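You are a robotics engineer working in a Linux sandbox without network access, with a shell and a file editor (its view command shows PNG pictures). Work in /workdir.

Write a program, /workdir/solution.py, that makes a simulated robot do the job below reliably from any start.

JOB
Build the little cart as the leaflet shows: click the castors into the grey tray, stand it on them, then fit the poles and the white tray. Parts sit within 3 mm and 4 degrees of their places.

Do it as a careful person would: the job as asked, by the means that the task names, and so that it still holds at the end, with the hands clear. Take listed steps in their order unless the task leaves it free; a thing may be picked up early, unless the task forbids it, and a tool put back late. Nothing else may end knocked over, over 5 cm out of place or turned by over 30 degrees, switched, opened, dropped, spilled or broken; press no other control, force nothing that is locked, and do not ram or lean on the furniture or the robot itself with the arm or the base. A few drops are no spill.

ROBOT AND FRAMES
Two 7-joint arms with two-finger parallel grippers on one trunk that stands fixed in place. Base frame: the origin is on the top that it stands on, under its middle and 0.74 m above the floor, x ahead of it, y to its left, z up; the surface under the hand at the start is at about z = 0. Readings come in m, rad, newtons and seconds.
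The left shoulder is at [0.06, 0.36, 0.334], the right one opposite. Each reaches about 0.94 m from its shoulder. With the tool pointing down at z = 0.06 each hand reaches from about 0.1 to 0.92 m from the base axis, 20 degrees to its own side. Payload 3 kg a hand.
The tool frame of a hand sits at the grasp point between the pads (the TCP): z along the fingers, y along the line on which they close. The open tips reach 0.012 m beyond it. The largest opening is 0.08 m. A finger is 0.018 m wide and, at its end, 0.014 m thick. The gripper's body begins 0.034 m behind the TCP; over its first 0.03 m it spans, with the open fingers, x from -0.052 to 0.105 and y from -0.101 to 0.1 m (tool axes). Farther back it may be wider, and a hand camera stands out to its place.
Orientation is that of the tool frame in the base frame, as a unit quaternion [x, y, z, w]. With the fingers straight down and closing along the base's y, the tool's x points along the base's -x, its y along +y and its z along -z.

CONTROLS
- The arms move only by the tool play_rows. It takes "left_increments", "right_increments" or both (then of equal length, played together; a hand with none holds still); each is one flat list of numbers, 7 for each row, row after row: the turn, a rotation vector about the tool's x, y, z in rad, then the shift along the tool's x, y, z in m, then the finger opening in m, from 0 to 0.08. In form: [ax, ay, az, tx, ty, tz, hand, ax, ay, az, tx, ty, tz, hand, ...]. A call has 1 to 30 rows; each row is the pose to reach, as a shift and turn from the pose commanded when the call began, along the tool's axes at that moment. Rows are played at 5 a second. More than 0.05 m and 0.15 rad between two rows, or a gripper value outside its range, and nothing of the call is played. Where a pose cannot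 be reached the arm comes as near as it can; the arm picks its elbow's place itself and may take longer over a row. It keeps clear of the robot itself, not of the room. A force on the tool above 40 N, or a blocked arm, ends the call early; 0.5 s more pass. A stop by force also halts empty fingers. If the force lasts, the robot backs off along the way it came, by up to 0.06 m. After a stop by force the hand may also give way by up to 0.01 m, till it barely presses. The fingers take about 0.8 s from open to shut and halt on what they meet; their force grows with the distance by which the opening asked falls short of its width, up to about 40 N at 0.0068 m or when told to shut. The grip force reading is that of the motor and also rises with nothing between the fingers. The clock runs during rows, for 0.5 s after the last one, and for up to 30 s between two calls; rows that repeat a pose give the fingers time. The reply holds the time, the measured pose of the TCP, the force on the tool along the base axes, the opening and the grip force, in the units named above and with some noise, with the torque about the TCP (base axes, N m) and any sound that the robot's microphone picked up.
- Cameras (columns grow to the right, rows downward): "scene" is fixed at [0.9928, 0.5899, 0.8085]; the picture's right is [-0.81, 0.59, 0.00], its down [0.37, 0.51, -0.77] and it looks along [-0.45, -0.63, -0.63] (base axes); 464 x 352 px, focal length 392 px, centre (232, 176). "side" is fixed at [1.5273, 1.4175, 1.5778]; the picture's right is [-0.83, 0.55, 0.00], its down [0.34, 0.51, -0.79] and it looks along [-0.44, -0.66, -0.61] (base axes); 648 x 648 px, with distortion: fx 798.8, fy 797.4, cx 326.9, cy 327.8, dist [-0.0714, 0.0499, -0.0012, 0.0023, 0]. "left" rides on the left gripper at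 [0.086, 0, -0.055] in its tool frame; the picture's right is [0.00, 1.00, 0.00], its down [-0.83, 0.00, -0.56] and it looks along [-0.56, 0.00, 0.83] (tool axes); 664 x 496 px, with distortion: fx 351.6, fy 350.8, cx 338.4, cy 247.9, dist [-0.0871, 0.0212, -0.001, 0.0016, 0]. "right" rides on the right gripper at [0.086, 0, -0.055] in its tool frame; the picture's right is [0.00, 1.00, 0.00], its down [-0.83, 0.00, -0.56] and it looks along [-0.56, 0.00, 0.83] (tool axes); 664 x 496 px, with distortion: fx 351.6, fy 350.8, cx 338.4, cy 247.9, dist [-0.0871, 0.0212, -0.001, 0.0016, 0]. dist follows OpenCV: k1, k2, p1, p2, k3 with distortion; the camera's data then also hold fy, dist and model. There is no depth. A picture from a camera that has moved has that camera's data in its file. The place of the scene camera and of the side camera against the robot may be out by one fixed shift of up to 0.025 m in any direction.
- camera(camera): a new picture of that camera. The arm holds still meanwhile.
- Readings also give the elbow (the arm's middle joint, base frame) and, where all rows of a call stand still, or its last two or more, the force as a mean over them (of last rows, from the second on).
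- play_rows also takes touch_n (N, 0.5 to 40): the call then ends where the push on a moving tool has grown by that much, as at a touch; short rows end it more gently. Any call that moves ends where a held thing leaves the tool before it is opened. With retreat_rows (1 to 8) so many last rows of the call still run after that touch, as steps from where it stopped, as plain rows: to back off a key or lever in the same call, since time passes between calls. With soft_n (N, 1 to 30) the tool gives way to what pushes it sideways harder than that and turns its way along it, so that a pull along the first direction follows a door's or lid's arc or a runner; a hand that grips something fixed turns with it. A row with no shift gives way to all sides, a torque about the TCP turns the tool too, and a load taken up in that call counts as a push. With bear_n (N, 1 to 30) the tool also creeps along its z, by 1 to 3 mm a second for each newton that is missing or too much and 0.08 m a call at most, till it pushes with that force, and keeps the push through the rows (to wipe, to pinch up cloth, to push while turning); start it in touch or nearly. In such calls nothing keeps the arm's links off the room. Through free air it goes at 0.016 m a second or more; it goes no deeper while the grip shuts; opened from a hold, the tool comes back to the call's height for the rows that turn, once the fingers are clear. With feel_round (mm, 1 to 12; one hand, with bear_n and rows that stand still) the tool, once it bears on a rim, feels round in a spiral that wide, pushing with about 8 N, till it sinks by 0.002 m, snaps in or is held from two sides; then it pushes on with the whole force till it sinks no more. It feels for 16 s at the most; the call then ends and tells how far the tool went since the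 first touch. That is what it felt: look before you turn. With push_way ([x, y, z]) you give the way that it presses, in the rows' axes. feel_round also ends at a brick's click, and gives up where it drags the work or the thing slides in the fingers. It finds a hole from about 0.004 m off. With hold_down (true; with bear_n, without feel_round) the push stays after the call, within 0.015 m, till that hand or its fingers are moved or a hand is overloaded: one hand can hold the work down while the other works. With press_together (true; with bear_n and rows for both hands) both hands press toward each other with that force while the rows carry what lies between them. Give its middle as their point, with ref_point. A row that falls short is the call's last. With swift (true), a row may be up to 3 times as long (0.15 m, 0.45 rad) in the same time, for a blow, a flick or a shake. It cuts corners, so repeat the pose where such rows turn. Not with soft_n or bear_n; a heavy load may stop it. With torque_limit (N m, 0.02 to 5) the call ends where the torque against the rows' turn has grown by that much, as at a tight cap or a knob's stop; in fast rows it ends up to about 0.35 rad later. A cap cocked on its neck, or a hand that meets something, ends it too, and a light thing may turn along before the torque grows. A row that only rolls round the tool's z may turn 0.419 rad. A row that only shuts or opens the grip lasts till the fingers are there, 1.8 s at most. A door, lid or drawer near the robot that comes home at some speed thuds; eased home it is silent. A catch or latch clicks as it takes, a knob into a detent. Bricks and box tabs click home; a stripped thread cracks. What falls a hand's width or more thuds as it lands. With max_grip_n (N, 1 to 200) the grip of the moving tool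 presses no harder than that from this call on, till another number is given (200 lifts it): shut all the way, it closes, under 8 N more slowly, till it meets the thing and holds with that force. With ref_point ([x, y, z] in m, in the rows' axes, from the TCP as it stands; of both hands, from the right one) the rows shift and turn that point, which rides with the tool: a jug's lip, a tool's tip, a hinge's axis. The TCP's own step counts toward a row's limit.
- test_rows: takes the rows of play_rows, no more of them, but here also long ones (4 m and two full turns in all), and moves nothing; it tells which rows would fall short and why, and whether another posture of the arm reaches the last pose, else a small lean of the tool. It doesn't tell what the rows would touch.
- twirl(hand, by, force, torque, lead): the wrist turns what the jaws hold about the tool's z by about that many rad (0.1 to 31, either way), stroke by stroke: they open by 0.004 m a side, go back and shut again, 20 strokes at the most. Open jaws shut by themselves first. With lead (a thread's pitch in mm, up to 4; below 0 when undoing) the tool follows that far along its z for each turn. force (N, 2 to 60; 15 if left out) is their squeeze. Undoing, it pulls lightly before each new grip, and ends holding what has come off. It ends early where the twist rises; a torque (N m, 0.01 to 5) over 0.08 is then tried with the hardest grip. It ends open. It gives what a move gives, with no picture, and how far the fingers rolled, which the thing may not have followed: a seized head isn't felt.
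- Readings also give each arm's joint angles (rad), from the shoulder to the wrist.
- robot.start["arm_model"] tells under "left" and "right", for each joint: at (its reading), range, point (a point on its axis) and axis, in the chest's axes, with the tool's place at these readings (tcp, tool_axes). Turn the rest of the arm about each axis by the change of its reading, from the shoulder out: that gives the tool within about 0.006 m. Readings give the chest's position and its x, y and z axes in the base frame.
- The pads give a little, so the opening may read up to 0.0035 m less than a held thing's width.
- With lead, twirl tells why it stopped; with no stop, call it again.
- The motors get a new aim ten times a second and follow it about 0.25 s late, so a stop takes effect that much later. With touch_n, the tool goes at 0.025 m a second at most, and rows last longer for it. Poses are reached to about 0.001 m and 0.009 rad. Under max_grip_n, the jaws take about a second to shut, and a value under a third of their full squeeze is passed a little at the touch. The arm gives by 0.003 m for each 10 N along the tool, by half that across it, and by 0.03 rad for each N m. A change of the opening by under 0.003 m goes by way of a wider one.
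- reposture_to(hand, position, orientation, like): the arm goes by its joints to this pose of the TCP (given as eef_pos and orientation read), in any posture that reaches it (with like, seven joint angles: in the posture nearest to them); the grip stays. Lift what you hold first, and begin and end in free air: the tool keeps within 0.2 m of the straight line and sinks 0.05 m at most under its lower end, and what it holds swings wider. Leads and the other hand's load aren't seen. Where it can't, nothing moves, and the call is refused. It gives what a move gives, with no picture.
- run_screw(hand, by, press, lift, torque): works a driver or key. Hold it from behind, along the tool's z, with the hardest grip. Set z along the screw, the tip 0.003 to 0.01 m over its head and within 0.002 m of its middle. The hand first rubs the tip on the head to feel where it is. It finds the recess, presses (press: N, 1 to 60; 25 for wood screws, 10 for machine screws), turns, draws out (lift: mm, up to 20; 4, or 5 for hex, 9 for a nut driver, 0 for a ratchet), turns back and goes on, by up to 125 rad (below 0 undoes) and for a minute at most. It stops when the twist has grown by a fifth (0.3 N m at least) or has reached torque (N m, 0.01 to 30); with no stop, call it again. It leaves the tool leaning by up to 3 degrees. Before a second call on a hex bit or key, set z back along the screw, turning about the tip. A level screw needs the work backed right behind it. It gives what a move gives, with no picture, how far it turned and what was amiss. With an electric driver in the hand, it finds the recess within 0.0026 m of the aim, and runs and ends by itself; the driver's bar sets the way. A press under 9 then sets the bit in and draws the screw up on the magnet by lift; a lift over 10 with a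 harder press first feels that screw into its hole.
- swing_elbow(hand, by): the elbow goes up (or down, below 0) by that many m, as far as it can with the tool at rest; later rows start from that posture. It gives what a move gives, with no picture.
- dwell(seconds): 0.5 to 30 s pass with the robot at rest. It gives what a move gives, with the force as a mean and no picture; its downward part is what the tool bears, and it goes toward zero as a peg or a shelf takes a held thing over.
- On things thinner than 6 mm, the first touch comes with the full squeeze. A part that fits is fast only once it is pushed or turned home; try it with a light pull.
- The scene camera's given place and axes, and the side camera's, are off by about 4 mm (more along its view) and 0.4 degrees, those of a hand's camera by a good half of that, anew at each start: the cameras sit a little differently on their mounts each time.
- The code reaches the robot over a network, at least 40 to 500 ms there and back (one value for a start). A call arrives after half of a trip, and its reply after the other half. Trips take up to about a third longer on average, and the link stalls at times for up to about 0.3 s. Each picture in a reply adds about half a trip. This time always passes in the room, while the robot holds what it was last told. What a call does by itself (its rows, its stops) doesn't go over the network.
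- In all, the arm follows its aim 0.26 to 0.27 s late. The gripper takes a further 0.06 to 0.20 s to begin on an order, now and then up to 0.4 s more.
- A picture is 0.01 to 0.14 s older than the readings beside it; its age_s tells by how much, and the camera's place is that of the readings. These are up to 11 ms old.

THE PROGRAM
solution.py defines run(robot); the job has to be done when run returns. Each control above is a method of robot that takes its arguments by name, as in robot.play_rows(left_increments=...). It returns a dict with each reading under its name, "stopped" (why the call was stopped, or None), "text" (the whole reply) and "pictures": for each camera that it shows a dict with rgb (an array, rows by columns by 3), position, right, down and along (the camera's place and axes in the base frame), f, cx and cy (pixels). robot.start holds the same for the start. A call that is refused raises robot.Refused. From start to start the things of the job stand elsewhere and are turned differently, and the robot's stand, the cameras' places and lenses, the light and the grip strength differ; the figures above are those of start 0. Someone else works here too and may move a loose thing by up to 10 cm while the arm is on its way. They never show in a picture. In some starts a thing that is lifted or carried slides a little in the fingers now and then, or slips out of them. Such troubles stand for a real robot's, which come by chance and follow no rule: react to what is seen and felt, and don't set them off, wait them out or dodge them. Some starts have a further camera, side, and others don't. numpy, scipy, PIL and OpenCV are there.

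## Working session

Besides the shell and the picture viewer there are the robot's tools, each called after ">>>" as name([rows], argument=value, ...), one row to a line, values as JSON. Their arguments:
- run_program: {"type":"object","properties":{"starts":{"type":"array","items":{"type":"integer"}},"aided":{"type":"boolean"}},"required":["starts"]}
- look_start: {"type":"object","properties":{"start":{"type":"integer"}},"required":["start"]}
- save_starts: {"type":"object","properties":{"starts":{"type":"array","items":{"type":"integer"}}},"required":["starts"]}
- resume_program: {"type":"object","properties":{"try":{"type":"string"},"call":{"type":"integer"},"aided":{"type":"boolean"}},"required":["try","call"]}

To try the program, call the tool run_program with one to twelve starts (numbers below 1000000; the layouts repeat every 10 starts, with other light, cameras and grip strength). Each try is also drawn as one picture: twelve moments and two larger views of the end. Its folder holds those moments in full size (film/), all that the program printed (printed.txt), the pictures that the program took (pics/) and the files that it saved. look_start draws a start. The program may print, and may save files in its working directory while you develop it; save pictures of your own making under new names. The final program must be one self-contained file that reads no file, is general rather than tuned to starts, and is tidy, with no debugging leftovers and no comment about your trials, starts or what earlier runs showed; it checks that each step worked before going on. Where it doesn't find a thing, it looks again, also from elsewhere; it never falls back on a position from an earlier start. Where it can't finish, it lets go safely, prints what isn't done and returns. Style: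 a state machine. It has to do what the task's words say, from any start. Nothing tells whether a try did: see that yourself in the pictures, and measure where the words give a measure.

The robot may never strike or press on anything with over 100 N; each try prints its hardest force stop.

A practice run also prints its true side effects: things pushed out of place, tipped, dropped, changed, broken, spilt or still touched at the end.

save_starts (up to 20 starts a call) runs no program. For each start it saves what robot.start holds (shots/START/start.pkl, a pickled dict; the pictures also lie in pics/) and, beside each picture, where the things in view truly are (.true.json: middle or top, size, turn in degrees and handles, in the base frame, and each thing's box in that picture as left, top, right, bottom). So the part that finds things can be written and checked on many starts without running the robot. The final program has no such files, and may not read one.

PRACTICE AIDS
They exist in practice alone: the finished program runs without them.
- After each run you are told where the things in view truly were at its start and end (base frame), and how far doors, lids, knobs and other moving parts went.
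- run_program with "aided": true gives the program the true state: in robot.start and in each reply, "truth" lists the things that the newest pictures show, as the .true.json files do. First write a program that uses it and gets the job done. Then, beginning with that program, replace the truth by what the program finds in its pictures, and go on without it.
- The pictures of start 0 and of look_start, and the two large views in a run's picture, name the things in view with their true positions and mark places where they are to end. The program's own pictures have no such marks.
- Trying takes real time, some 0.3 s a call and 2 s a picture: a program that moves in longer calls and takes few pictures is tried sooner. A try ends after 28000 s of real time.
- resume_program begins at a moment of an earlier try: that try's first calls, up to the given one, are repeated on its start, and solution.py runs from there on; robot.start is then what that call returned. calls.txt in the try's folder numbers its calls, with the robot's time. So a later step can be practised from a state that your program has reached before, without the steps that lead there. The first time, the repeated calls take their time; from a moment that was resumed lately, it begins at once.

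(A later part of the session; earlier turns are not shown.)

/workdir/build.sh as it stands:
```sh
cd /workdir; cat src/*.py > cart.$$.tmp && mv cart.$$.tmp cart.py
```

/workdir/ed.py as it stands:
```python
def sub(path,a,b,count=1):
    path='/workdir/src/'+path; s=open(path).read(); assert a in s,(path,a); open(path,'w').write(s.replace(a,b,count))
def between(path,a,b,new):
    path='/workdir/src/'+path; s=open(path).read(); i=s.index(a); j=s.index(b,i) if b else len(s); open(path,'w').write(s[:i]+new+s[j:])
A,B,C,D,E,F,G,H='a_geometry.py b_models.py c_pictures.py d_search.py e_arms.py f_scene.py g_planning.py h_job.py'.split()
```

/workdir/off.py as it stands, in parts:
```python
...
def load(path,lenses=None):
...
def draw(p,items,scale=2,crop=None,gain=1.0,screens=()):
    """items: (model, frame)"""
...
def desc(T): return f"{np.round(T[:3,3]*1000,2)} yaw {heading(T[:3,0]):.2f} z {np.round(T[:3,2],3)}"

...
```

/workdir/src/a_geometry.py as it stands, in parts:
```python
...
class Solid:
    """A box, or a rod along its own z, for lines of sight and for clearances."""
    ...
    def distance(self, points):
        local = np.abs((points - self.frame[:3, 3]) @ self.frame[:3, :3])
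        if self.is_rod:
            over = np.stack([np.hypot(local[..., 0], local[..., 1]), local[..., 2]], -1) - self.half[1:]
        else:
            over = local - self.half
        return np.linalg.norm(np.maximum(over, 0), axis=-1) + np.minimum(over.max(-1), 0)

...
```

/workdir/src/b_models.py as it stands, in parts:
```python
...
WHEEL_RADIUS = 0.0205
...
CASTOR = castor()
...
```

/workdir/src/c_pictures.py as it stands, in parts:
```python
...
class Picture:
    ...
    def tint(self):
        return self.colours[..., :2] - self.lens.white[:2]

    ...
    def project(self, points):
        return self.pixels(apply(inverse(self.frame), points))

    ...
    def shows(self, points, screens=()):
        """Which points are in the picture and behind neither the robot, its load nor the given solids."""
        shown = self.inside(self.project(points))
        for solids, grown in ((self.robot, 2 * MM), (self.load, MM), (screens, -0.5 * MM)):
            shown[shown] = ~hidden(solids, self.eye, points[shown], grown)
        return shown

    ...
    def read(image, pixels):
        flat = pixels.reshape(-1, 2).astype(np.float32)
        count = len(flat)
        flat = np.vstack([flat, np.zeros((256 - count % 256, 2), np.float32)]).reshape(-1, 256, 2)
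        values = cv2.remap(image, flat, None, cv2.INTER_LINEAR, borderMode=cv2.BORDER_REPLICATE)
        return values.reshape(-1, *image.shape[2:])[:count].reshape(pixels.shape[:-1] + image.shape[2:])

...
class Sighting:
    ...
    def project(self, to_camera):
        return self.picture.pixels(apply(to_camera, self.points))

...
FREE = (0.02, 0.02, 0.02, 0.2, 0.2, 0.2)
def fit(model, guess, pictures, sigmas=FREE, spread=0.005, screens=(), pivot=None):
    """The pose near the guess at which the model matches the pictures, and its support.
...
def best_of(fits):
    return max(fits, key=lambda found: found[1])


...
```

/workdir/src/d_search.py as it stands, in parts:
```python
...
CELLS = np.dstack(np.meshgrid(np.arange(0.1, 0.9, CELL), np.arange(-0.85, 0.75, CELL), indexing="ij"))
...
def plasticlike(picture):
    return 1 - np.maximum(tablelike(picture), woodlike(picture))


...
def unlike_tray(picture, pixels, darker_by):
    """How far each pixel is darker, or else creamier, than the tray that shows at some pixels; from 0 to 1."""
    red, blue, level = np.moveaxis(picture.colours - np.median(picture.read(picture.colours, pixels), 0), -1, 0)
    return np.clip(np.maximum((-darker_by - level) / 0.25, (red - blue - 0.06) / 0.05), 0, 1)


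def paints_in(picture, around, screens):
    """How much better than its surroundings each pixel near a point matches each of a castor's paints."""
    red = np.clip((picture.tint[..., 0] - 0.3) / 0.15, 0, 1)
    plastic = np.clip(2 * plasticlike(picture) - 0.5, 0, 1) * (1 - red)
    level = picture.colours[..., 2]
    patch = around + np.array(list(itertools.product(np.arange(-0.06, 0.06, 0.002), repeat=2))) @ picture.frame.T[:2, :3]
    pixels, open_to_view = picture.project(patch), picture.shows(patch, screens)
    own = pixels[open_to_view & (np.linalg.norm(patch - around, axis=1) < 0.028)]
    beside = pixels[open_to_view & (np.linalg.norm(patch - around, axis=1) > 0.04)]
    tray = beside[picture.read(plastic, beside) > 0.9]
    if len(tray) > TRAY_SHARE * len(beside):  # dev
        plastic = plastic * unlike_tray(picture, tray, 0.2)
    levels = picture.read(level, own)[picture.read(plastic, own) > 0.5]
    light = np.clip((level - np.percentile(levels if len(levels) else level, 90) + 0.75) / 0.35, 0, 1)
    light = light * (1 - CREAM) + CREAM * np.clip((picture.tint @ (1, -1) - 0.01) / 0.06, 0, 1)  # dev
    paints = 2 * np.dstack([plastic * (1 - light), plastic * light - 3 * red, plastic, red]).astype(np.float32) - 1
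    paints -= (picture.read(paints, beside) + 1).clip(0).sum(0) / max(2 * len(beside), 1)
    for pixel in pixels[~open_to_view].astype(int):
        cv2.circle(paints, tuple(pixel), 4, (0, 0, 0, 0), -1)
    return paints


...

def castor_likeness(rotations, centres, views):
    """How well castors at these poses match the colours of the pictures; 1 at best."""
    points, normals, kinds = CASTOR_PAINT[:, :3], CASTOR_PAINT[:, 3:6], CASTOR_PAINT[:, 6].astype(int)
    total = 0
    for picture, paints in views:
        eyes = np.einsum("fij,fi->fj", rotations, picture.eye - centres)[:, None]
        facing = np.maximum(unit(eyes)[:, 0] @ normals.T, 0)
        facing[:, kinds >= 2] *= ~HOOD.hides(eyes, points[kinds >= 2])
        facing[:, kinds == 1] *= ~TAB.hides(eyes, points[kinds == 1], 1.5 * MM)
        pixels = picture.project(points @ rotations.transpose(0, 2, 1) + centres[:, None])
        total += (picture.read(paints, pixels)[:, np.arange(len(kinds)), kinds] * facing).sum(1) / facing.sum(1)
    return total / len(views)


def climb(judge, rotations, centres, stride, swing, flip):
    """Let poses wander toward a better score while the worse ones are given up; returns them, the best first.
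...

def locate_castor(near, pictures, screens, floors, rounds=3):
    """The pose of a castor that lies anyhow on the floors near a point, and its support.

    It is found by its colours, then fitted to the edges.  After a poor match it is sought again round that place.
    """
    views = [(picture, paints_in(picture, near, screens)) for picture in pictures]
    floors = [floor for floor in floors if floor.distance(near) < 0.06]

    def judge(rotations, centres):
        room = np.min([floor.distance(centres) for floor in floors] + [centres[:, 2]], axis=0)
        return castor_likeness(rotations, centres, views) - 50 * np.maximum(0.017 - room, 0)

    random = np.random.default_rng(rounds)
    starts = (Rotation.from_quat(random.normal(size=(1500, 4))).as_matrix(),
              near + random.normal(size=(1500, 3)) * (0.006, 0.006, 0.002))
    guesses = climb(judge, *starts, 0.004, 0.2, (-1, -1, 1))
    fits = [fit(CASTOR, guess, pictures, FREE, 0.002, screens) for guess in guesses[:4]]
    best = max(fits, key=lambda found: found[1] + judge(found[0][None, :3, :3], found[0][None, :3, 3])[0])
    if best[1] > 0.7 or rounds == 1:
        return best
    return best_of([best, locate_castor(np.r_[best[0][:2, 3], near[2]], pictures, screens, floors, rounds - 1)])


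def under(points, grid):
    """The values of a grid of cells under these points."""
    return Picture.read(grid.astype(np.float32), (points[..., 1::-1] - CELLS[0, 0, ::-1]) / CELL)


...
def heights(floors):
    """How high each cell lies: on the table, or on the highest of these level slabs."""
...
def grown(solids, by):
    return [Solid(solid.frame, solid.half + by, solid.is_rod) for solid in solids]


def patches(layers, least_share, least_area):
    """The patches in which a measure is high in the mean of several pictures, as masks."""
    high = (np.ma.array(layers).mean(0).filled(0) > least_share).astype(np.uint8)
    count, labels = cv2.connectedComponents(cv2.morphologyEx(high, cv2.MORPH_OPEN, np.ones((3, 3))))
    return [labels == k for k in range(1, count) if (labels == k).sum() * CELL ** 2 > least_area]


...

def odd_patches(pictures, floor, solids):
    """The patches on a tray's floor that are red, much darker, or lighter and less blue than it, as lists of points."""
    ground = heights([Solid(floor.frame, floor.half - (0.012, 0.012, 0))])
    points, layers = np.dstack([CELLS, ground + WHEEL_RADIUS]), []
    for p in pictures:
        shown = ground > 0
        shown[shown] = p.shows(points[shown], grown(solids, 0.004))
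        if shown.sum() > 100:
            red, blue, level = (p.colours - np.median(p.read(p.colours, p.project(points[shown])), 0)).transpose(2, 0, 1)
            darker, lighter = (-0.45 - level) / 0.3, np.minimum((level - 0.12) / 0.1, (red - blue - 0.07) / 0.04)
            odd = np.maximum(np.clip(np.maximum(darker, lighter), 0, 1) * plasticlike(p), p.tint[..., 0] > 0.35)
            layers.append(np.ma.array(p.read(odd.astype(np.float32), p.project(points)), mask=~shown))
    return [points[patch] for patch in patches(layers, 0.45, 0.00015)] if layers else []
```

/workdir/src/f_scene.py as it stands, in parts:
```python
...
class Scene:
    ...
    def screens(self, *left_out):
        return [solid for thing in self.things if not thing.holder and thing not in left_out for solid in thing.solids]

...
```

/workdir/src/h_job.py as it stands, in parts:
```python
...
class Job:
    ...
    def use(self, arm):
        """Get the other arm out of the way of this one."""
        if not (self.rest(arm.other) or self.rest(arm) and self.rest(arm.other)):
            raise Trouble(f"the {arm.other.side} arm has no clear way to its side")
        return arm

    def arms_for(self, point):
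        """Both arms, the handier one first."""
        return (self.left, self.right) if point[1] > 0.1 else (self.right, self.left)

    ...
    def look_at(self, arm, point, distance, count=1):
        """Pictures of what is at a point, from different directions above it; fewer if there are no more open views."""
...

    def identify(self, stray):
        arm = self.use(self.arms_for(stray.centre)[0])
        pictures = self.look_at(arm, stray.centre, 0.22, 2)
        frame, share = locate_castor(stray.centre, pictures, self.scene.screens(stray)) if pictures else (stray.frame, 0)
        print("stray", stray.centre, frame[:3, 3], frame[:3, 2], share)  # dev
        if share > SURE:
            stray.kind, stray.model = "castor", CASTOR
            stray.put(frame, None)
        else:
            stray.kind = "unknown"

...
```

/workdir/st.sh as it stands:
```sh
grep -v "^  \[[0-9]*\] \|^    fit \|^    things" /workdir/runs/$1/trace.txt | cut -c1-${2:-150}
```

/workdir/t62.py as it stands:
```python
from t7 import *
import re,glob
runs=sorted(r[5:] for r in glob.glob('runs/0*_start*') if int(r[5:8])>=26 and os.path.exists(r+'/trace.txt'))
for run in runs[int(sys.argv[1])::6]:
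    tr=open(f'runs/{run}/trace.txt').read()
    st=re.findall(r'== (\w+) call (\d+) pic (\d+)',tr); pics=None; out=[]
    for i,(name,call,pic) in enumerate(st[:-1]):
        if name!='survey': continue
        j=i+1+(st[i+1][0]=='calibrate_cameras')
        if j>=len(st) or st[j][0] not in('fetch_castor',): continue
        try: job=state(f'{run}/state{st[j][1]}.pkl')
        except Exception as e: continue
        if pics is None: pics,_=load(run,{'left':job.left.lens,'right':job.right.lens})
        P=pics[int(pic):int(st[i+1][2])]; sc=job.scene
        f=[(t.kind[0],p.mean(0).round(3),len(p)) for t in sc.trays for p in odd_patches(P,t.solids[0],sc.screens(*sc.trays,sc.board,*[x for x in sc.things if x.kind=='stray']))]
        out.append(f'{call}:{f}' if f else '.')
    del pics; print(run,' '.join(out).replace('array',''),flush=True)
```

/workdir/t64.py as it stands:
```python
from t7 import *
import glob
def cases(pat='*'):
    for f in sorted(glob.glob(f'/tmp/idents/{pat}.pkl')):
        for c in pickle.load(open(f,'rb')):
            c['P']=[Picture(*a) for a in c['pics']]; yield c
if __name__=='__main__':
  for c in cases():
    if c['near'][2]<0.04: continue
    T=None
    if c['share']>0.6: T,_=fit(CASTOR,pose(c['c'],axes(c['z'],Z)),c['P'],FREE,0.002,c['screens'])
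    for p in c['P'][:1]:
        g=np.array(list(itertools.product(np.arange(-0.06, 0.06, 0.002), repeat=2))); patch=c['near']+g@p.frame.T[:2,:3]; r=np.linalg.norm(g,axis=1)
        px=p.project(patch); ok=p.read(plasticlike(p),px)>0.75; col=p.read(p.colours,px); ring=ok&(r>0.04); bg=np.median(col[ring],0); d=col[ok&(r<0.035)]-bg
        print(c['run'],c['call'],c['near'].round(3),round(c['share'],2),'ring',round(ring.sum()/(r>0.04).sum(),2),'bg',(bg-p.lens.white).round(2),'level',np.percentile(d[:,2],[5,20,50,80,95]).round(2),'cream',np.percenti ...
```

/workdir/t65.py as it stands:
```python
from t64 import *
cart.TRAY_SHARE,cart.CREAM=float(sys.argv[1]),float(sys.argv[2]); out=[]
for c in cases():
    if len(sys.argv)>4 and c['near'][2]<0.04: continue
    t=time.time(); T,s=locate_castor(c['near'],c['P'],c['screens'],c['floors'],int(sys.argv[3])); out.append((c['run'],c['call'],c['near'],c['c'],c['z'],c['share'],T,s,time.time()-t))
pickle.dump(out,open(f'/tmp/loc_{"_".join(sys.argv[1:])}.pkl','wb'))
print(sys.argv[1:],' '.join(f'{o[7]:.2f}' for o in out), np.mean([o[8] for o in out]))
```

```bash
cd /workdir && cat > t66.py <<'E'
from t64 import *
res=pickle.load(open(sys.argv[1],'rb')); ims=[]; lim=float(sys.argv[2])
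R={(o[0],o[1],tuple(o[2])):o for o in res}
for c in cases():
    o=R.get((c['run'],c['call'],tuple(c['near'])))
    if o and 0.38<o[7]<lim and len(ims)<12:
        print(len(ims),o[0],o[1],o[2],desc(o[6]),round(o[7],2),round(o[5],2))
        ims.append(np.hstack([draw(p,[(CASTOR,o[6])],2,72,screens=c['screens']) for p in (c['P']*2)[:2]]))
while len(ims)%3: ims.append(0*ims[0])
cv2.imwrite('v/a.png',np.vstack([np.hstack(ims[i:i+3]) for i in range(0,len(ims),3)]))
E
python t66.py /tmp/loc_0.3_1_1_t.pkl 0.71
```

```text
0 035_start2 99 [ 0.417  -0.1213  0.0489] [ 409.57 -105.92   49.05] yaw 152.02 z [ 0.469  0.883 -0.008] 0.7 0.3
1 035_start2 114 [ 0.4249 -0.1198  0.0489] [ 413.9  -110.31   50.29] yaw 28.71 z [-0.38   0.859 -0.343] 0.4 0.3
2 035_start2 128 [ 0.4198 -0.1205  0.0485] [ 409.36 -106.69   49.47] yaw 153.74 z [ 0.441  0.897 -0.041] 0.64 0.25
3 035_start2 138 [ 0.443  -0.111   0.0487] [ 415.66 -109.94   51.24] yaw 29.48 z [-0.28   0.812 -0.512] 0.43 0.37
4 035_start2 157 [ 0.4175 -0.1234  0.0488] [ 409.31 -106.53   49.61] yaw 153.68 z [ 0.441  0.896 -0.053] 0.59 0.5
5 035_start2 174 [ 0.4253 -0.1192  0.0488] [ 409.27 -106.79   49.93] yaw 153.45 z [ 0.444  0.895 -0.047] 0.64 0.33
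6 035_start2 188 [ 0.4183 -0.1212  0.0487] [ 409.1  -106.41   49.96] yaw 152.63 z [ 0.459  0.888 -0.018] 0.59 0.32
7 035_start2 198 [ 0.4233 -0.1283  0.049 ] [ 409.03 -106.58   50.19] yaw 152.72 z [ 0.457  0.889 -0.027] 0.58 0.3
8 035_start2 212 [ 0.4159 -0.1213  0.0487] [ 409.46 -106.68   50.08] yaw 153.85 z [ 0.439  0.897 -0.052] 0.58 0.42
9 035_start9 86 [ 0.4522 -0.032   0.0489] [455.46 -34.35  52.29] yaw -0.98 z [ 0.715 -0.017 -0.699] 0.69 0.66
10 035_start9 143 [ 0.4559 -0.0408  0.0485] [454.42 -34.88  54.09] yaw -0.50 z [ 0.69  -0.03  -0.724] 0.6 0.62
11 035_start9 303 [ 0.4522 -0.0283  0.0486] [455.62 -34.53  52.53] yaw -1.18 z [ 0.715 -0.02  -0.699] 0.66 0.69
```

View /workdir/v/a.png

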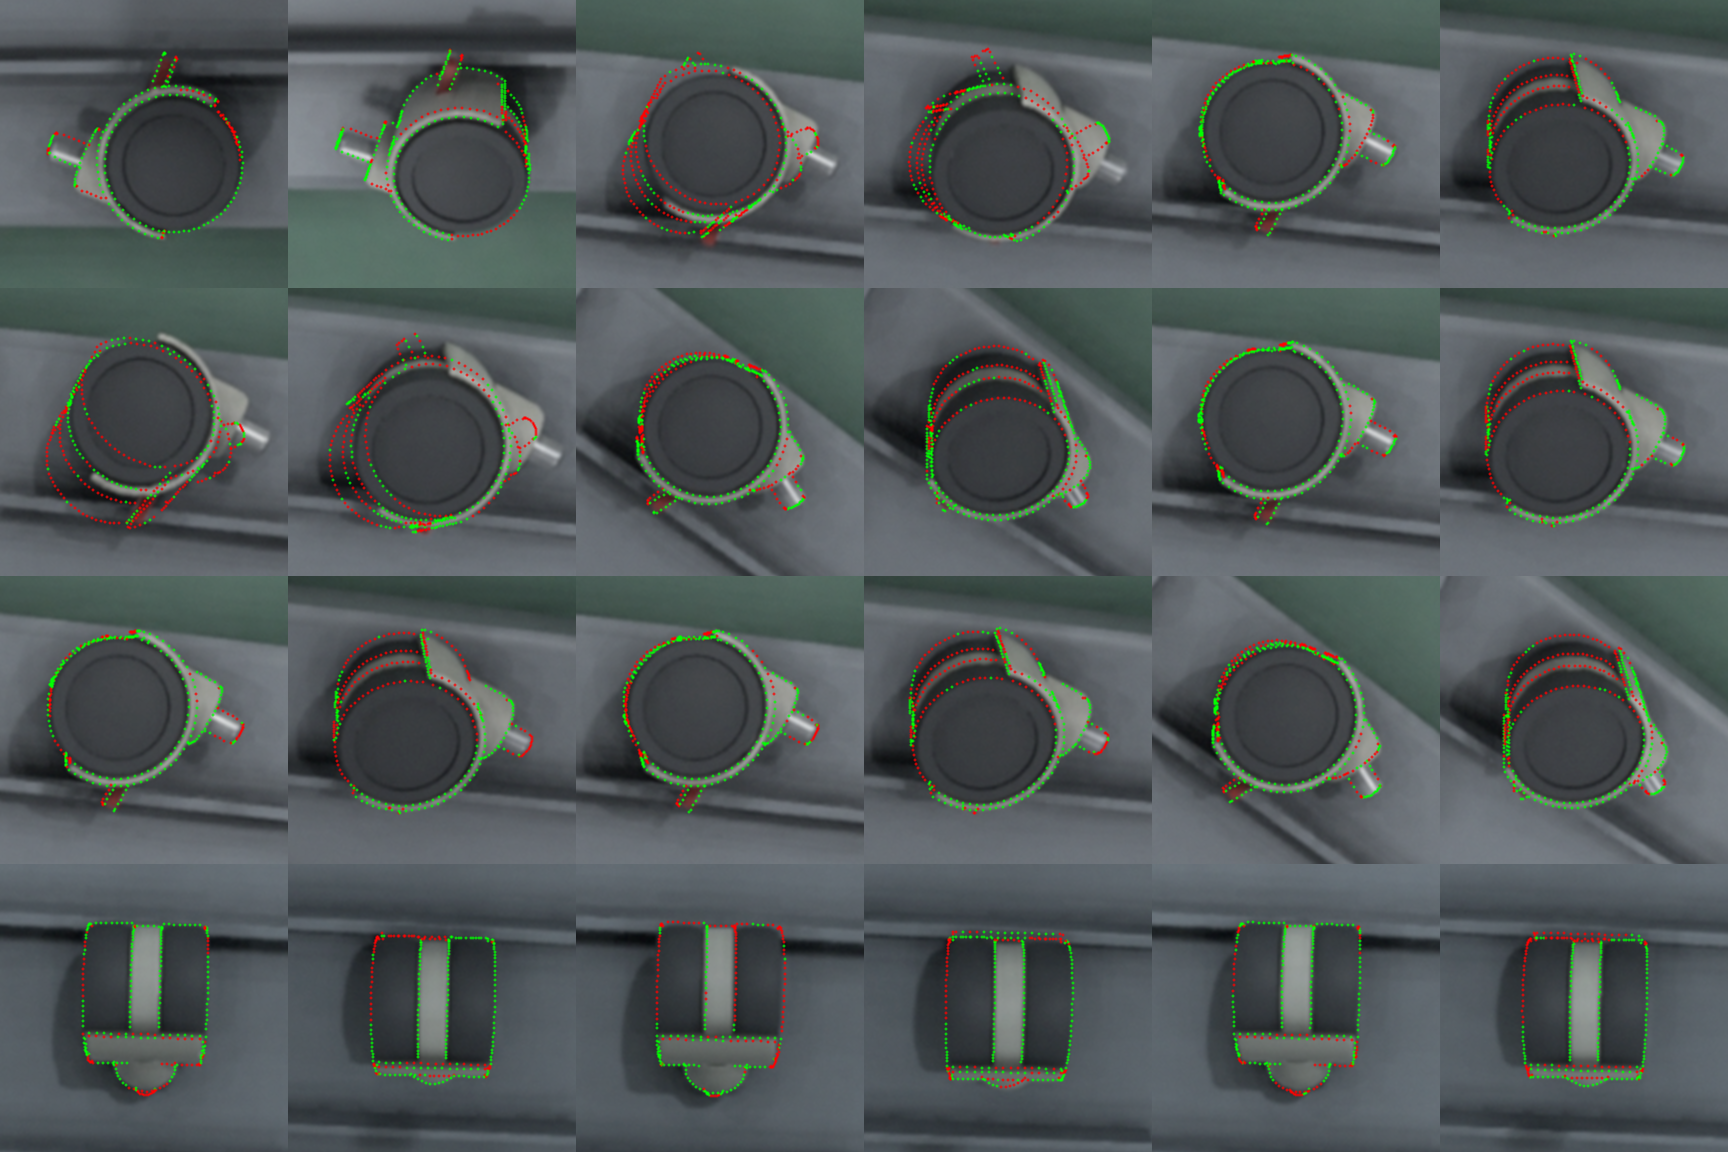

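```bash
cd /workdir && (timeout 570 python t65.py 0.3 0 1 > /tmp/o1.txt 2>&1 & timeout 570 python t65.py 0.3 1 1 > /tmp/o2.txt 2>&1; wait); cat /tmp/o1.txt /tmp/o2.txt; python - <<'E'
import pickle,numpy as np
np.set_printoptions(precision=3,suppress=True)
a=pickle.load(open('/tmp/loc_0.3_0_1.pkl','rb')); b=pickle.load(open('/tmp/loc_0.3_1_1.pkl','rb'))
for x,y in zip(a,b):
    ang=np.degrees(np.arccos(np.clip(x[6][:3,2]@y[6][:3,2],-1,1)))
    if max(x[5],x[7],y[7])-min(x[5],x[7],y[7])>0.06 or ang>8: print(x[0],x[1],x[2],'old',round(x[5],2),'level',round(x[7],2),'cream',round(y[7],2),'angle',round(ang))
print(np.mean([x[5] for x in a]),np.mean([x[7] for x in a]),np.mean([x[7] for x in b]))
E
```

```text
['0.3', '0', '1'] 0.74 0.79 0.73 0.80 0.73 0.81 0.54 0.75 0.74 0.75 0.72 0.84 0.86 0.83 0.84 0.85 0.78 0.77 0.72 0.84 0.79 0.81 0.80 0.81 0.72 0.80 0.63 0.70 0.78 0.38 0.72 0.75 0.77 0.72 0.83 0.82 0.72 0.85 0.71 0.77 0.71 0.66 0.70 0.75 0.76 0.82 0.85 0.80 0.80 0.86 0.84 0.69 0.87 0.77 0.89 0.66 0.74 0.76 0.75 0.73 0.75 0.76 0.73 0.73 0.61 0.60 0.26 0.51 0.67 0.61 0.60 0.59 0.63 0.61 0.82 0.68 0.85 0.81 0.69 0.84 0.84 0.75 0.75 0.82 0.77 0.77 0.76 0.75 0.87 0.56 0.62 0.75 0.86 0.83 0.85 0.77 0.41 0.37 0.42 0.39 0.27 0.39 0.40 0.38 0.37 0.42 0.79 0.80 0.75 0.83 0.71 0.82 0.84 0.19 0.78 0.82 0.69 0.70 0.58 0.87 0.72 0.74 0.74 0.70 0.78 0.66 0.21 0.65 0.33 0.67 2.0338790141619167
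['0.3', '1', '1'] 0.74 0.79 0.73 0.81 0.72 0.81 0.73 0.76 0.74 0.75 0.73 0.84 0.86 0.82 0.85 0.85 0.78 0.78 0.73 0.84 0.63 0.81 0.79 0.81 0.72 0.80 0.63 0.70 0.78 0.77 0.73 0.76 0.77 0.72 0.83 0.83 0.73 0.64 0.71 0.76 0.71 0.66 0.71 0.75 0.76 0.82 0.85 0.81 0.81 0.86 0.83 0.69 0.87 0.78 0.89 0.66 0.75 0.76 0.74 0.72 0.74 0.76 0.72 0.73 0.50 0.65 0.26 0.67 0.66 0.61 0.67 0.57 0.67 0.61 0.82 0.72 0.85 0.81 0.70 0.84 0.84 0.75 0.74 0.83 0.77 0.77 0.75 0.76 0.87 0.62 0.53 0.76 0.86 0.83 0.85 0.77 0.70 0.40 0.64 0.43 0.25 0.59 0.64 0.59 0.58 0.58 0.79 0.72 0.79 0.78 0.82 0.83 0.84 0.20 0.77 0.68 0.69 0.70 0.60 0.87 0.72 0.73 0.85 0.73 0.78 0.66 0.25 0.65 0.25 0.70 2.0152528579418476
029_start11 178 [ 0.695 -0.191  0.021] old 0.73 level 0.54 cream 0.73 angle 42
029_start15 63 [ 0.445 -0.502  0.025] old 0.78 level 0.79 cream 0.63 angle 3
029_start9 336 [ 0.691 -0.292  0.021] old 0.77 level 0.38 cream 0.77 angle 73
030_start27 67 [ 0.448 -0.552  0.024] old 0.85 level 0.85 cream 0.64 angle 8
032_start24 97 [ 0.387 -0.285  0.021] old 0.37 level 0.61 cream 0.5 angle 2
032_start24 114 [ 0.388 -0.286  0.021] old 0.58 level 0.6 cream 0.65 angle 2
032_start24 129 [0.634 0.31  0.043] old 0.27 level 0.26 cream 0.26 angle 78
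032_start24 129 [ 0.389 -0.287  0.021] old 0.55 level 0.51 cream 0.67 angle 5
032_start24 179 [ 0.388 -0.286  0.021] old 0.59 level 0.6 cream 0.67 angle 3
034_start13 308 [ 0.491 -0.033  0.049] old 0.47 level 0.82 cream 0.83 angle 0
034_start13 342 [ 0.457 -0.047  0.049] old 0.5 level 0.77 cream 0.77 angle 0
034_start2 98 [ 0.441 -0.263  0.021] old 0.56 level 0.56 cream 0.62 angle 5
034_start4 107 [ 0.614 -0.06   0.021] old 0.74 level 0.62 cream 0.53 angle 10
035_start2 99 [ 0.417 -0.121  0.049] old 0.3 level 0.41 cream 0.7 angle 74
035_start2 114 [ 0.425 -0.12   0.049] old 0.3 level 0.37 cream 0.4 angle 89
035_start2 128 [ 0.42  -0.12   0.049] old 0.25 level 0.42 cream 0.64 angle 25
035_start2 138 [ 0.443 -0.111  0.049] old 0.37 level 0.39 cream 0.43 angle 52
035_start2 138 [ 0.335 -0.486  0.028] old 0.27 level 0.27 cream 0.25 angle 14
035_start2 157 [ 0.417 -0.123  0.049] old 0.5 level 0.39 cream 0.59 angle 51
035_start2 174 [ 0.425 -0.119  0.049] old 0.33 level 0.4 cream 0.64 angle 116
035_start2 188 [ 0.418 -0.121  0.049] old 0.32 level 0.38 cream 0.59 angle 78
035_start2 198 [ 0.423 -0.128  0.049] old 0.3 level 0.37 cream 0.58 angle 33
035_start2 212 [ 0.416 -0.121  0.049] old 0.42 level 0.42 cream 0.58 angle 52
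035_start5 91 [ 0.443 -0.502  0.024] old 0.81 level 0.8 cream 0.72 angle 5
035_start5 193 [ 0.517 -0.281  0.021] old 0.71 level 0.71 cream 0.82 angle 17
035_start5 281 [ 0.532 -0.016  0.05 ] old 0.6 level 0.78 cream 0.77 angle 0
035_start5 317 [0.336 0.235 0.021] old 0.82 level 0.82 cream 0.68 angle 9
035_start9 230 [ 0.576 -0.281  0.021] old 0.85 level 0.74 cream 0.85 angle 2
035_start9 352 [ 0.483 -0.453  0.059] old 0.38 level 0.21 cream 0.25 angle 48
035_start9 352 [ 0.447 -0.041  0.049] old 0.5 level 0.65 cream 0.65 angle 0
035_start9 352 [ 0.422 -0.434  0.059] old 0.33 level 0.33 cream 0.25 angle 96
0.6987010969139437 0.7046344577573612 0.7203939855623436
```

```bash
cd /workdir && cat > /tmp/e.py <<'E'
from ed import *
between(D,'def paints_in(','def castor_likeness(','''def paints_in(picture, around, screens, by_tint):
    """How much better than its surroundings each pixel near a point matches each of a castor's paints.

    The light paint is told from the dark one by its tint, or else by its brightness.
    """
    red = np.clip((picture.tint[..., 0] - 0.3) / 0.15, 0, 1)
    plastic = np.clip(2 * plasticlike(picture) - 0.5, 0, 1) * (1 - red)
    square = np.array(list(itertools.product(np.arange(-0.06, 0.06, 0.002), repeat=2)))
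    patch, radii = around + square @ picture.frame.T[:2, :3], np.linalg.norm(square, axis=1)
    pixels, open_to_view = picture.project(patch), picture.shows(patch, screens)
    own, beside = pixels[open_to_view & (radii < 0.028)], pixels[open_to_view & (radii > 0.04)]
    tray = beside[picture.read(plastic, beside) > 0.9]
    if len(tray) > 0.3 * len(beside):
        plastic = plastic * unlike_tray(picture, tray, 0.2)
    if by_tint:
        light = np.clip((picture.tint @ (1, -1) - 0.01) / 0.06, 0, 1)
    else:
        level = picture.colours[..., 2]
        levels = picture.read(level, own)[picture.read(plastic, own) > 0.5]
        light = np.clip((level - np.percentile(levels if len(levels) else level, 90) + 0.75) / 0.35, 0, 1)
    paints = 2 * np.dstack([plastic * (1 - light), plastic * light - 3 * red, plastic, red]).astype(np.float32) - 1
    paints -= (picture.read(paints, beside) + 1).clip(0).sum(0) / max(2 * len(beside), 1)
    for pixel in pixels[~open_to_view].astype(int):
        cv2.circle(paints, tuple(pixel), 4, (0, 0, 0, 0), -1)
    return paints


''')
between(D,'def locate_castor(','def under(','''def match_castor(near, pictures, screens, floors, by_tint):
    """The pose of a castor on the floors near a point, and its support: first by its colours, then by its edges."""
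    views = [(picture, paints_in(picture, near, screens, by_tint)) for picture in pictures]
    floors = [floor for floor in floors if floor.distance(near) < 0.06]

    def judge(rotations, centres):
        room = np.min([floor.distance(centres) for floor in floors] + [centres[:, 2]], axis=0)
        return castor_likeness(rotations, centres, views) - 50 * np.maximum(0.017 - room, 0)

    random = np.random.default_rng(0)
    starts = (Rotation.from_quat(random.normal(size=(1500, 4))).as_matrix(),
              near + random.normal(size=(1500, 3)) * (0.006, 0.006, 0.002))
    guesses = climb(judge, *starts, 0.004, 0.2, (-1, -1, 1))
    fits = [fit(CASTOR, guess, pictures, FREE, 0.002, screens) for guess in guesses[:4]]
    best = max(fits, key=lambda found: found[1] + judge(found[0][None, :3, :3], found[0][None, :3, 3])[0])
    return best_of([best, fit(CASTOR, best[0], pictures, FREE, 0.002, screens)])


def locate_castor(near, pictures, screens, floors):
    """The best of several such matches, each round the likeliest place so far."""
    found = []
    for by_tint in (True, False, True):
        found.append(match_castor(near, pictures, screens, floors, by_tint))
        frame, share = best_of(found)
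        near = np.r_[frame[:2, 3], near[2]]
        if share > 0.75:
            break
    return frame, share


''')
between(D,'def odd_patches(',None,'''def odd_patches(pictures, floor, solids):
    """The patches on a tray's floor that are red, or much darker or creamier than it, as lists of points."""
    ground = heights([Solid(floor.frame, floor.half - (0.012, 0.012, 0))])
    points, layers = np.dstack([CELLS, ground + WHEEL_RADIUS]), []
    for p in pictures:
        shown = ground > 0
        shown[shown] = p.shows(points[shown], grown(solids, 0.004))
        if shown.sum() > 100:
            odd = np.maximum(unlike_tray(p, p.project(points[shown]), 0.45) * plasticlike(p), p.tint[..., 0] > 0.35)
            layers.append(np.ma.array(p.read(odd.astype(np.float32), p.project(points)), mask=~shown))
    return [points[patch] for patch in patches(layers, 0.45, 0.00015)] if layers else []


''')
between(H,'    def identify(','        print("stray"','''    def identify(self, stray):
        scene, frame, share = self.scene, stray.frame, 0.0
        pictures = self.look_at(self.use(self.arms_for(stray.centre)[0]), stray.centre, 0.22, 2)
        if pictures:
            floors = [solid for thing in (scene.board, *scene.trays) for solid in thing.solids]
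            frame, share = locate_castor(stray.centre, pictures, scene.screens(stray), floors)
''')
E
python /tmp/e.py; cat > t65.py <<'E'
from t64 import *
out=[]
for i,c in enumerate(cases()):
    if i%2!=int(sys.argv[1]): continue
    t=time.time(); T,s=locate_castor(c['near'],c['P'],c['screens'],c['floors']); out.append((c['run'],c['call'],c['near'],c['c'],c['z'],c['share'],T,s,time.time()-t))
    if s<0.65 or s<c['share']-0.03: print(c['run'],c['call'],c['near'],round(c['share'],2),round(s,2),desc(T))
print(np.mean([o[7] for o in out]), np.mean([o[8] for o in out]))
E
sh build.sh; (timeout 570 python t65.py 0 > /tmp/o1.txt 2>&1 & timeout 570 python t65.py 1 > /tmp/o2.txt 2>&1; wait); cat /tmp/o1.txt /tmp/o2.txt | sort
```

```text
0.7307050255101936 4.237210864287157
0.7444366562124937 3.8690015902886024
029_start9 78 [ 0.3734 -0.5929  0.0205] 0.63 0.63 [ 373.08 -593.15   19.55] yaw -135.55 z [-0.733 -0.648  0.206]
032_start24 129 [0.634  0.31   0.0425] 0.27 0.27 [602.96 415.1   49.43] yaw -63.51 z [ 0.613 -0.416 -0.672]
032_start24 165 [ 0.3887 -0.2863  0.0205] 0.61 0.65 [ 392.59 -289.66   22.83] yaw 72.05 z [-0.954  0.293 -0.069]
032_start24 220 [ 0.3883 -0.2863  0.0205] 0.61 0.63 [ 392.09 -288.55   19.64] yaw 75.43 z [-0.967  0.253  0.014]
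032_start24 97 [ 0.3872 -0.2853  0.0205] 0.37 0.52 [ 392.08 -289.25   19.43] yaw 74.57 z [-0.956  0.284  0.072]
034_start2 98 [ 0.4408 -0.2625  0.0205] 0.56 0.63 [ 433.43 -260.53   19.82] yaw -24.95 z [ 0.757 -0.371  0.538]
035_start2 114 [ 0.4249 -0.1198  0.0489] 0.3 0.65 [ 409.21 -106.72   49.73] yaw 153.33 z [ 0.446  0.894 -0.048]
035_start2 128 [ 0.4198 -0.1205  0.0485] 0.25 0.64 [ 409.52 -106.63   49.26] yaw 154.03 z [ 0.437  0.899 -0.032]
035_start2 138 [ 0.3349 -0.4859  0.0281] 0.27 0.29 [ 345.5  -477.32   37.74] yaw 119.36 z [ 0.13   0.831 -0.541]
035_start2 157 [ 0.4175 -0.1234  0.0488] 0.5 0.59 [ 409.28 -106.53   49.63] yaw 153.62 z [ 0.442  0.895 -0.054]
035_start2 174 [ 0.4253 -0.1192  0.0488] 0.33 0.64 [ 409.25 -106.77   49.95] yaw 153.29 z [ 0.447  0.893 -0.049]
035_start2 188 [ 0.4183 -0.1212  0.0487] 0.32 0.64 [ 409.17 -106.57   49.93] yaw 153.02 z [ 0.452  0.891 -0.034]
035_start2 198 [ 0.4233 -0.1283  0.049 ] 0.3 0.6 [ 409.43 -106.52   49.84] yaw 153.50 z [ 0.446  0.895 -0.011]
035_start2 212 [ 0.4159 -0.1213  0.0487] 0.42 0.59 [ 409.47 -106.7    50.09] yaw 153.91 z [ 0.438  0.898 -0.051]
035_start5 281 [ 0.568  -0.022   0.0205] 0.19 0.25 [536.48 -17.26  46.64] yaw 176.63 z [-0.956 -0.037  0.291]
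035_start9 143 [ 0.4559 -0.0408  0.0485] 0.62 0.64 [455.09 -35.1   48.06] yaw -0.12 z [ 0.7   -0.046 -0.713]
035_start9 352 [ 0.4218 -0.4345  0.0592] 0.33 0.38 [ 474.07 -462.81   62.22] yaw -9.37 z [0.832 0.328 0.449]
035_start9 352 [ 0.4827 -0.4533  0.0592] 0.38 0.26 [ 439.5  -442.28   76.16] yaw -157.24 z [-0.361 -0.548  0.755]
```

```bash
cd /workdir && ls -la runs/*/log.pks | awk '{print $5,$9}'; sed -i "s/and os.path.exists(r+'\/trace.txt'))/and os.path.exists(r+'\/trace.txt') and os.path.exists(r+'\/log.pks'))/; s/int(r\[5:8\])>=26/int(r[5:8])>=20/" t62.py; for i in 0 1 2 3 4 5; do python t62.py $i; done 2>&1 | sort | cut -c1-400; sh st.sh 035_start5 170 | grep -v "^left_\|^right_\|== recover\|== survey\|miss \[" | tail -n +4 | head -100
```

```text
12916438 runs/009_start2/log.pks
0 runs/010_start2/log.pks
0 runs/011_start2/log.pks
33777091 runs/012_start2/log.pks
33777091 runs/013_start2/log.pks
22847305 runs/014_start2/log.pks
14897721 runs/015_start2/log.pks
1488870 runs/016_start2/log.pks
10929086 runs/017_start2/log.pks
1981151 runs/018_start0/log.pks
28727005 runs/020_start2/log.pks
26745715 runs/021_start1/log.pks
39623521 runs/021_start2/log.pks
36651382 runs/021_start4/log.pks
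2971772 runs/023_start2/log.pks
0 runs/024_start3/log.pks
32689304 runs/034_start2/log.pks
35660659 runs/034_start4/log.pks
021_start1 .
021_start2 .
021_start4 . . . .
023_start2 
034_start2 . .
034_start4 . .
== fetch_castor call 31 pic 14 t 102 real 143 cpu 32
plan right castor [ 0.6143 -0.4426  0.0516] tilts 0 0 (0.056, 0.036, 0.0, False) [ 0.3695 -0.2019  0.0694]
== place call 40 pic 16 t 140 real 169 cpu 34
    hold 1 0.9 [-0.9 -0.   0.1] 0.9
  high 0.5 True [-0.5  0.1 -0.1]
== fetch_castor call 51 pic 17 t 162 real 195 cpu 36
plan right castor [ 0.5341 -0.363   0.052 ] tilts 10 10 (0.056, 0.036, 0.3, False) [ 0.5266 -0.2028  0.0696]
fetch_castor: the castor has slipped out of the fingers
== fetch_castor call 72 pic 23 t 221 real 252 cpu 44
plan right castor [ 0.5311 -0.3632  0.051 ] tilts 9 10 (0.056, 0.036, 0.3, False) [ 0.5261 -0.2022  0.0695]
== place call 84 pic 25 t 261 real 281 cpu 47
    hold 1 0.9 [-0.1  0.  -0.1] 1.2
  high -0.2 True [-1.8 -0.3  5.4]
== fetch_castor call 91 pic 26 t 276 real 301 cpu 47
stray [ 0.6899 -0.4155  0.0205] [ 0.6929 -0.4162  0.0202] [-0.0074 -0.9943  0.1063] 0.7916259836240207
stray [ 0.443  -0.5025  0.0236] [ 0.4453 -0.5002  0.032 ] [-0.0389 -0.465  -0.8844] 0.8054234355527906
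plan right castor [ 0.6929 -0.4162  0.0202] tilts 36 60 (0.044, 0.036, 3.0, False) [0.5257 0.043  0.0702]
== place call 113 pic 32 t 335 real 364 cpu 61
  DROPPED castor [ 0.5932 -0.1468  0.0794] 0.0
place: dropped on purpose
== fetch_castor call 128 pic 36 t 377 real 410 cpu 66
stray [ 0.5186 -0.2815  0.0205] [ 0.5204 -0.2809  0.0221] [-0.4741 -0.5006 -0.7243] 0.7791311440128459
stray [ 0.443  -0.5025  0.0236] [ 0.4455 -0.5001  0.0319] [-0.036  -0.469  -0.8825] 0.8302683011688435
plan right castor [ 0.4455 -0.5001  0.0319] tilts 22 50 (0.056, 0.036, 0.3, False) [0.5267 0.0433 0.0698]
== place call 144 pic 42 t 434 real 473 cpu 78
    hold 1 0.55 [-0.2 -0.5  0.2] 1.0
    hold 4 0.66 [ 2.5 -0.9  1. ] 4.0
    hold 36 0.66 [ 2.5 -0.9  1. ] 4.0
  high -1.9 False [-1.4 -0.3  2.9]
== place call 155 pic 45 t 481 real 548 cpu 94
    hold 1 0.52 [-2.5  0.5 -1. ] 4.6
    hold 4 0.53 [-1.3  0.1  1. ] 7.1
    hold 36 0.54 [-2.5  0.6 -1. ] 4.7
place: it does not show how the castor lies in the fingers
== place call 169 pic 51 t 531 real 623 cpu 111
    hold 1 0.55 [-2.5  0.5 -0.9] 4.7
    hold 4 0.63 [-0.1 -0.1  0.9] 5.9
    hold 36 0.63 [-0.1 -0.1  0.9] 5.9
  high 7.2 False [-0.7  0.9  1. ]
  felt [-2.2 -1.9 -3.3] False t: 587.7
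place: the castor does not go home
== set_down call 181 pic 54 t 590 real 718 cpu 132
== lay_down call 183 pic 54 t 598 real 726 cpu 133
  laid [0.4609 0.1101 0.0215] [ 0.6498  0.0227 -0.7597]
== fetch_castor call 193 pic 56 t 627 real 752 cpu 135
stray [ 0.5172 -0.281   0.0205] [ 0.5202 -0.2809  0.0221] [-0.3337 -0.3342 -0.8814] 0.7074199461184019
stray [0.464  0.1085 0.0205] [0.4609 0.1096 0.0212] [ 0.7046  0.0114 -0.7095] 0.8109770740559539
plan left castor [0.4609 0.1096 0.0212] tilts 15 30 (0.056, 0.036, 0.3, False) [0.3751 0.0439 0.0701]
== place call 211 pic 62 t 692 real 816 cpu 149
    hold 1 0.9 [-0.3  0.6  0.3] 0.6
  high -1.1 True [-0.5  1.5  6.6]
== fetch_castor call 218 pic 63 t 708 real 834 cpu 150
plan right castor [ 0.5202 -0.2809  0.0221] tilts 19 25 (np.float64(0.058), np.float64(0.04380738355175797), 6, True) [ 0.64   -0.25    0.0225]
== place call 234 pic 65 t 781 real 914 cpu 178
== lay_down call 235 pic 65 t 785 real 918 cpu 179
  laid [ 0.6401 -0.2491  0.0252] [-0.7024 -0.0028 -0.7118]
== fetch_castor call 253 pic 69 t 827 real 955 cpu 183
stray [ 0.6312 -0.2458  0.0205] [ 0.6348 -0.2482  0.0222] [-0.7126 -0.0476 -0.7   ] 0.8447387190391844
plan right castor [ 0.6348 -0.2482  0.0222] tilts 16 30 (0.056, 0.036, 0.3, False) [0.5334 0.0392 0.0697]
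== place call 265 pic 73 t 864 real 988 cpu 190
  DROPPED castor [0.5419 0.0204 0.1073] 0.0001
place: dropped on purpose
== fetch_castor call 281 pic 77 t 909 real 1037 cpu 194
stray [ 0.568  -0.022   0.0205] [ 0.5234 -0.0682  0.0306] [-0.2124  0.1548  0.9648] 0.18642966900495006
stray [ 0.532  -0.016   0.0498] [ 0.5459 -0.0083  0.0529] [-0.1485  0.1176 -0.9819] 0.5995875927232126
plan right castor [ 0.5459 -0.0083  0.0529] tilts 30 35 (np.float64(0.06), np.float64(0.045839878901618364), 8.0, True) [0.34   0.23   0.0225]
== place call 299 pic 83 t 994 real 1170 cpu 238
== lay_down call 300 pic 83 t 998 real 1176 cpu 239
  laid [0.3412 0.2303 0.0398] [ 0.0021  0.7097 -0.7045]
level [ 0.4407  0.0019 -0.0001] [-0.0001  0.0002 -1.    ] 0.7209047700687669
leaning [0.4409 0.0024 0.0007] [ 0.0031  0.0072 -1.    ] 0.7176783051193876
== fetch_castor call 317 pic 87 t 1038 real 1245 cpu 266
stray [0.3362 0.2351 0.0205] [0.3393 0.2357 0.0204] [-0.5914 -0.384  -0.7091] 0.8190973408087523
plan left castor [0.3393 0.2357 0.0204] tilts 15 30 (0.056, 0.036, 0.3, False) [0.4726 0.1387 0.0684]
== place call 339 pic 91 t 1117 real 1319 cpu 272
    hold 1 0.88 [ 0.1 -0.4 -0.2] 0.2
  high 0.0 True [-0.2  0.3  1. ]
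finish: stopped on purpose
```

```bash
cd /workdir && awk '/== fetch_castor call 281/,/== fetch_castor call 317/' runs/035_start5/trace.txt | cut -c1-220; grep -n "fit grey" runs/035_start5/trace.txt | cut -c1-120; sed -n 290,304p runs/035_start5/calls.txt; cat devrig.py
```

```text
== fetch_castor call 281 pic 77 t 909 real 1037 cpu 194
stray [ 0.568  -0.022   0.0205] [ 0.5234 -0.0682  0.0306] [-0.2124  0.1548  0.9648] 0.18642966900495006
stray [ 0.532  -0.016   0.0498] [ 0.5459 -0.0083  0.0529] [-0.1485  0.1176 -0.9819] 0.5995875927232126
plan right castor [ 0.5459 -0.0083  0.0529] tilts 30 35 (np.float64(0.06), np.float64(0.045839878901618364), 8.0, True) [0.34   0.23   0.0225]
    fit castor pic81 [0.66, 0.71] moved 2.1 0.7 -> [547.49  -8.97  54.03] yaw 146.27 z [-0.1387  0.1142 -0.9837]
    fit castor pic81 [0.71] moved 0.3 0.4 -> [547.44  -9.07  54.29] yaw 145.87 z [-0.1372  0.1134 -0.984 ]
    fit castor pic82 [0.65, 0.64] moved 1.5 1.5 -> [548.22 -10.22  53.61] yaw 144.36 z [-0.1339  0.1065 -0.9853]
    fit castor pic82 [0.63, 0.63] moved 1.5 1.1 -> [548.66  -9.97  52.23] yaw 144.30 z [-0.1247  0.0905 -0.9881]
== place call 299 pic 83 t 994 real 1170 cpu 238
== lay_down call 300 pic 83 t 998 real 1176 cpu 239
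  [301] play_ r 999.8 {'touch_n': 3} stopped in row 5 (right hand): the force on the tool changed by as muc [0.3467, 0.2284, 0.0479] F [-0.3, -0.6, 1.0] [-0.02, -0.01, 0.02] g 0.0416 
  laid [0.3412 0.2303 0.0398] [ 0.0021  0.7097 -0.7045]
== survey call 303 pic 83 t 1003 real 1182 cpu 239
    fit board pic86 [0.91] moved 0.4 0.0 -> [ 509.79 -402.94    0.45] yaw 0.01 z [0.0004 0.0002 1.    ]
    fit grey tray pic86 [0.24, 0.22] moved 0.0 0.0 -> [461.33 -81.46   1.13] yaw 88.14 z [ 0.001   0.0007 -1.    ]
level [ 0.4407  0.0019 -0.0001] [-0.0001  0.0002 -1.    ] 0.7209047700687669
leaning [0.4409 0.0024 0.0007] [ 0.0031  0.0072 -1.    ] 0.7176783051193876
    fit grey tray pic86 [0.74] moved 0.1 0.0 -> [440.74   1.87  -0.14] yaw 105.82 z [-0.0001  0.0004 -1.    ]
    fit white tray pic86 [0.93] moved 0.1 0.0 -> [567.53 298.3   40.9 ] yaw 66.66 z [0.0002 0.0012 1.    ]
    things boa@-[ 510. -403.    0.] whi@-[568. 298.  41.] cas@gr cas@gr cas@gr pol@bo pol@bo pol@bo pol@bo gre@-[441.   2.  -0.] str@-[336. 235.  20.]
== fetch_castor call 317 pic 87 t 1038 real 1245 cpu 266
3:    fit grey tray pic3 [0.62, 0.62] moved 0.7 0.1 -> [461.   -78.98   1.34] yaw 89.32 z [ 0.0002 -0.0006 -1.    ]
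10:    fit grey tray pic13 [0.84] moved 1.2 0.3 -> [457.7  -79.04   0.84] yaw 89.92 z [-0.0002  0.     -1.    ]
21:    fit grey tray pic16 [0.88] moved 1.1 0.2 -> [458.35 -79.95   1.09] yaw 90.09 z [-0.0004 -0.     -1.    ]
35:    fit grey tray pic22 [0.84] moved 0.9 0.1 -> [458.19 -79.07   1.1 ] yaw 89.95 z [-0.0005  0.0003 -1.    ]
46:    fit grey tray pic25 [0.83] moved 1.2 0.2 -> [458.03 -80.15   1.67] yaw 90.15 z [-0.0003  0.0003 -1.    ]
62:    fit grey tray pic35 [0.79] moved 1.2 0.1 -> [459.16 -80.03   1.32] yaw 90.24 z [-0.0003 -0.0003 -1.    ]
77:    fit grey tray pic44 [0.68, 0.68] moved 0.6 0.1 -> [459.45 -80.57   1.31] yaw 90.25 z [ 0.0008  0.0004 -1.    ]
88:    fit grey tray pic50 [0.81] moved 2.0 0.3 -> [460.34 -79.88  -0.33] yaw 89.97 z [ 0.0004  0.0002 -1.    ]
95:    fit grey tray pic53 [0.59, 0.59] moved 1.7 0.1 -> [460.66 -80.51   1.21] yaw 89.86 z [ 0.0013  0.0015 -1.    ]
117:    fit grey tray pic55 [0.63, 0.63] moved 0.9 1.2 -> [460.12 -81.1    1.53] yaw 88.61 z [ 0.0009  0.0016 -1.    ]
130:    fit grey tray pic62 [0.95] moved 2.2 0.1 -> [461.95 -81.95   0.71] yaw 88.72 z [ 0.0014  0.0013 -1.    ]
147:    fit grey tray pic68 [0.83] moved 0.7 0.6 -> [461.55 -81.49   0.96] yaw 88.17 z [ 0.0012  0.001  -1.    ]
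163:    fit grey tray pic76 [0.79] moved 0.3 0.0 -> [461.33 -81.46   1.13] yaw 88.14 z [ 0.001   0.0007 -1.    ]
180:    fit grey tray pic86 [0.24, 0.22] moved 0.0 0.0 -> [461.33 -81.46   1.13] yaw 88.14 z [ 0.001   0.0007 -1.    ]
183:    fit grey tray pic86 [0.74] moved 0.1 0.0 -> [440.74   1.87  -0.14] yaw 105.82 z [-0.0001  0.0004 -1.    ]
195:    fit grey tray pic91 [0.81] moved 0.8 0.1 -> [441.18   1.39  -0.63] yaw 105.93 z [ 0.0001  0.0012 -1.    ]
290 974.1 s play_rows
291 974.6 s camera
292 978.6 s play_rows
293 979.1 s camera
294 982.3 s play_rows
295 985.2 s play_rows
296 987.0 s play_rows
297 988.2 s play_rows
298 991.7 s play_rows
299 994.0 s play_rows
300 997.8 s play_rows
301 999.8 s play_rows
302 1001.6 s play_rows
303 1003.2 s play_rows
304 1008.3 s play_rows
"""dev wrapper: logs pictures, prints calls"""
import sys,os,pickle,time,atexit
sys.path.insert(0,'/workdir')
import numpy as np
np.set_printoptions(precision=4,suppress=True,linewidth=200)
class Spy:
    def __init__(s,robot,verbose=True,start=None):
        s._r=robot; s.Refused=robot.Refused; s.start=dict(robot.start); s.verbose=verbose; s.tag=''; s.n=0
        s.first=start
        s.rd=robot.start; s.f=open('log.pks','wb'); s.truth=robot.start.get('truth'); s.calls=0
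    def camera(s,camera):
        r=s._r.camera(camera=camera); s.truth=r.get('truth'); s.calls+=1
        pickle.dump(dict(rd={k:v for k,v in s.rd.items() if k not in('pictures','arm_model')},pic=r['pictures'][camera],cam=camera,tag=s.tag,truth=r.get('truth'),call=s.calls),s.f); s.f.flush(); s.n+=1
        return r
    def __getattr__(s,name):
        def call(**kw):
            r=getattr(s._r,name)(**kw); s.calls+=1
            if name=='test_rows': return r
            s.rd=r
            h=kw.get('hand') or ('left' if 'left_increments' in kw else 'right')
            extra=[l for l in r['text'].split('\n') if not l.startswith(('left','right','chest','t:','stops so far'))]
            opts={k:v for k,v in kw.items() if 'increments' not in k and k not in('hand','position','orientation','like')}
            if s.verbose or r['stopped'] or extra:
                print(f'  [{s.calls}]',name[:5],h[0],r['t'],opts or '',(r['stopped'] or '')[:70],r[h+'_eef_pos'],'F',r[h+'_wrist_force'],r[h+'_torque'],'g',r[h+'_grip_width'],[e[:150] for e in extra if e!=r['stopped']] or '')
            return r
        return call
    def tell(s,name):
        r=s.camera('scene'); out=[t for t in r['truth'] if name in t['name']]
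        for t in out: print('   T',t['name'],t['centre'],t['yaw'],t['tilt'],t['foot_top_z'])
        return out
def resumed(robot,path,verbose=True):
    import cart
    st=pickle.load(open(path,'rb')); spy=Spy(robot,verbose); spy.start=st['start']; rig=cart.Rig(spy)
    rig.call('dwell',seconds=0.5)
    for a,l in zip((rig.left,rig.right),st['lens']):
        a.lens=l; a.aim=a.tool; a.opening=0 if a.read('finger_force')>5 else min(0.08,a.width)
    return spy,rig,st
def cam(pos,yaw,pitch):
    import cart
    T=cart.tool([0,0,0],yaw,pitch); return cart.shifted(T,np.array(pos)-T[:3,:3]@cart.CAMERA_AT)
def desc(T): return f"{np.round(T[:3,3]*1000,2)} yaw {np.degrees(np.arctan2(T[1,0],T[0,0])):.2f} z {np.round(T[:3,2],4)}"
```

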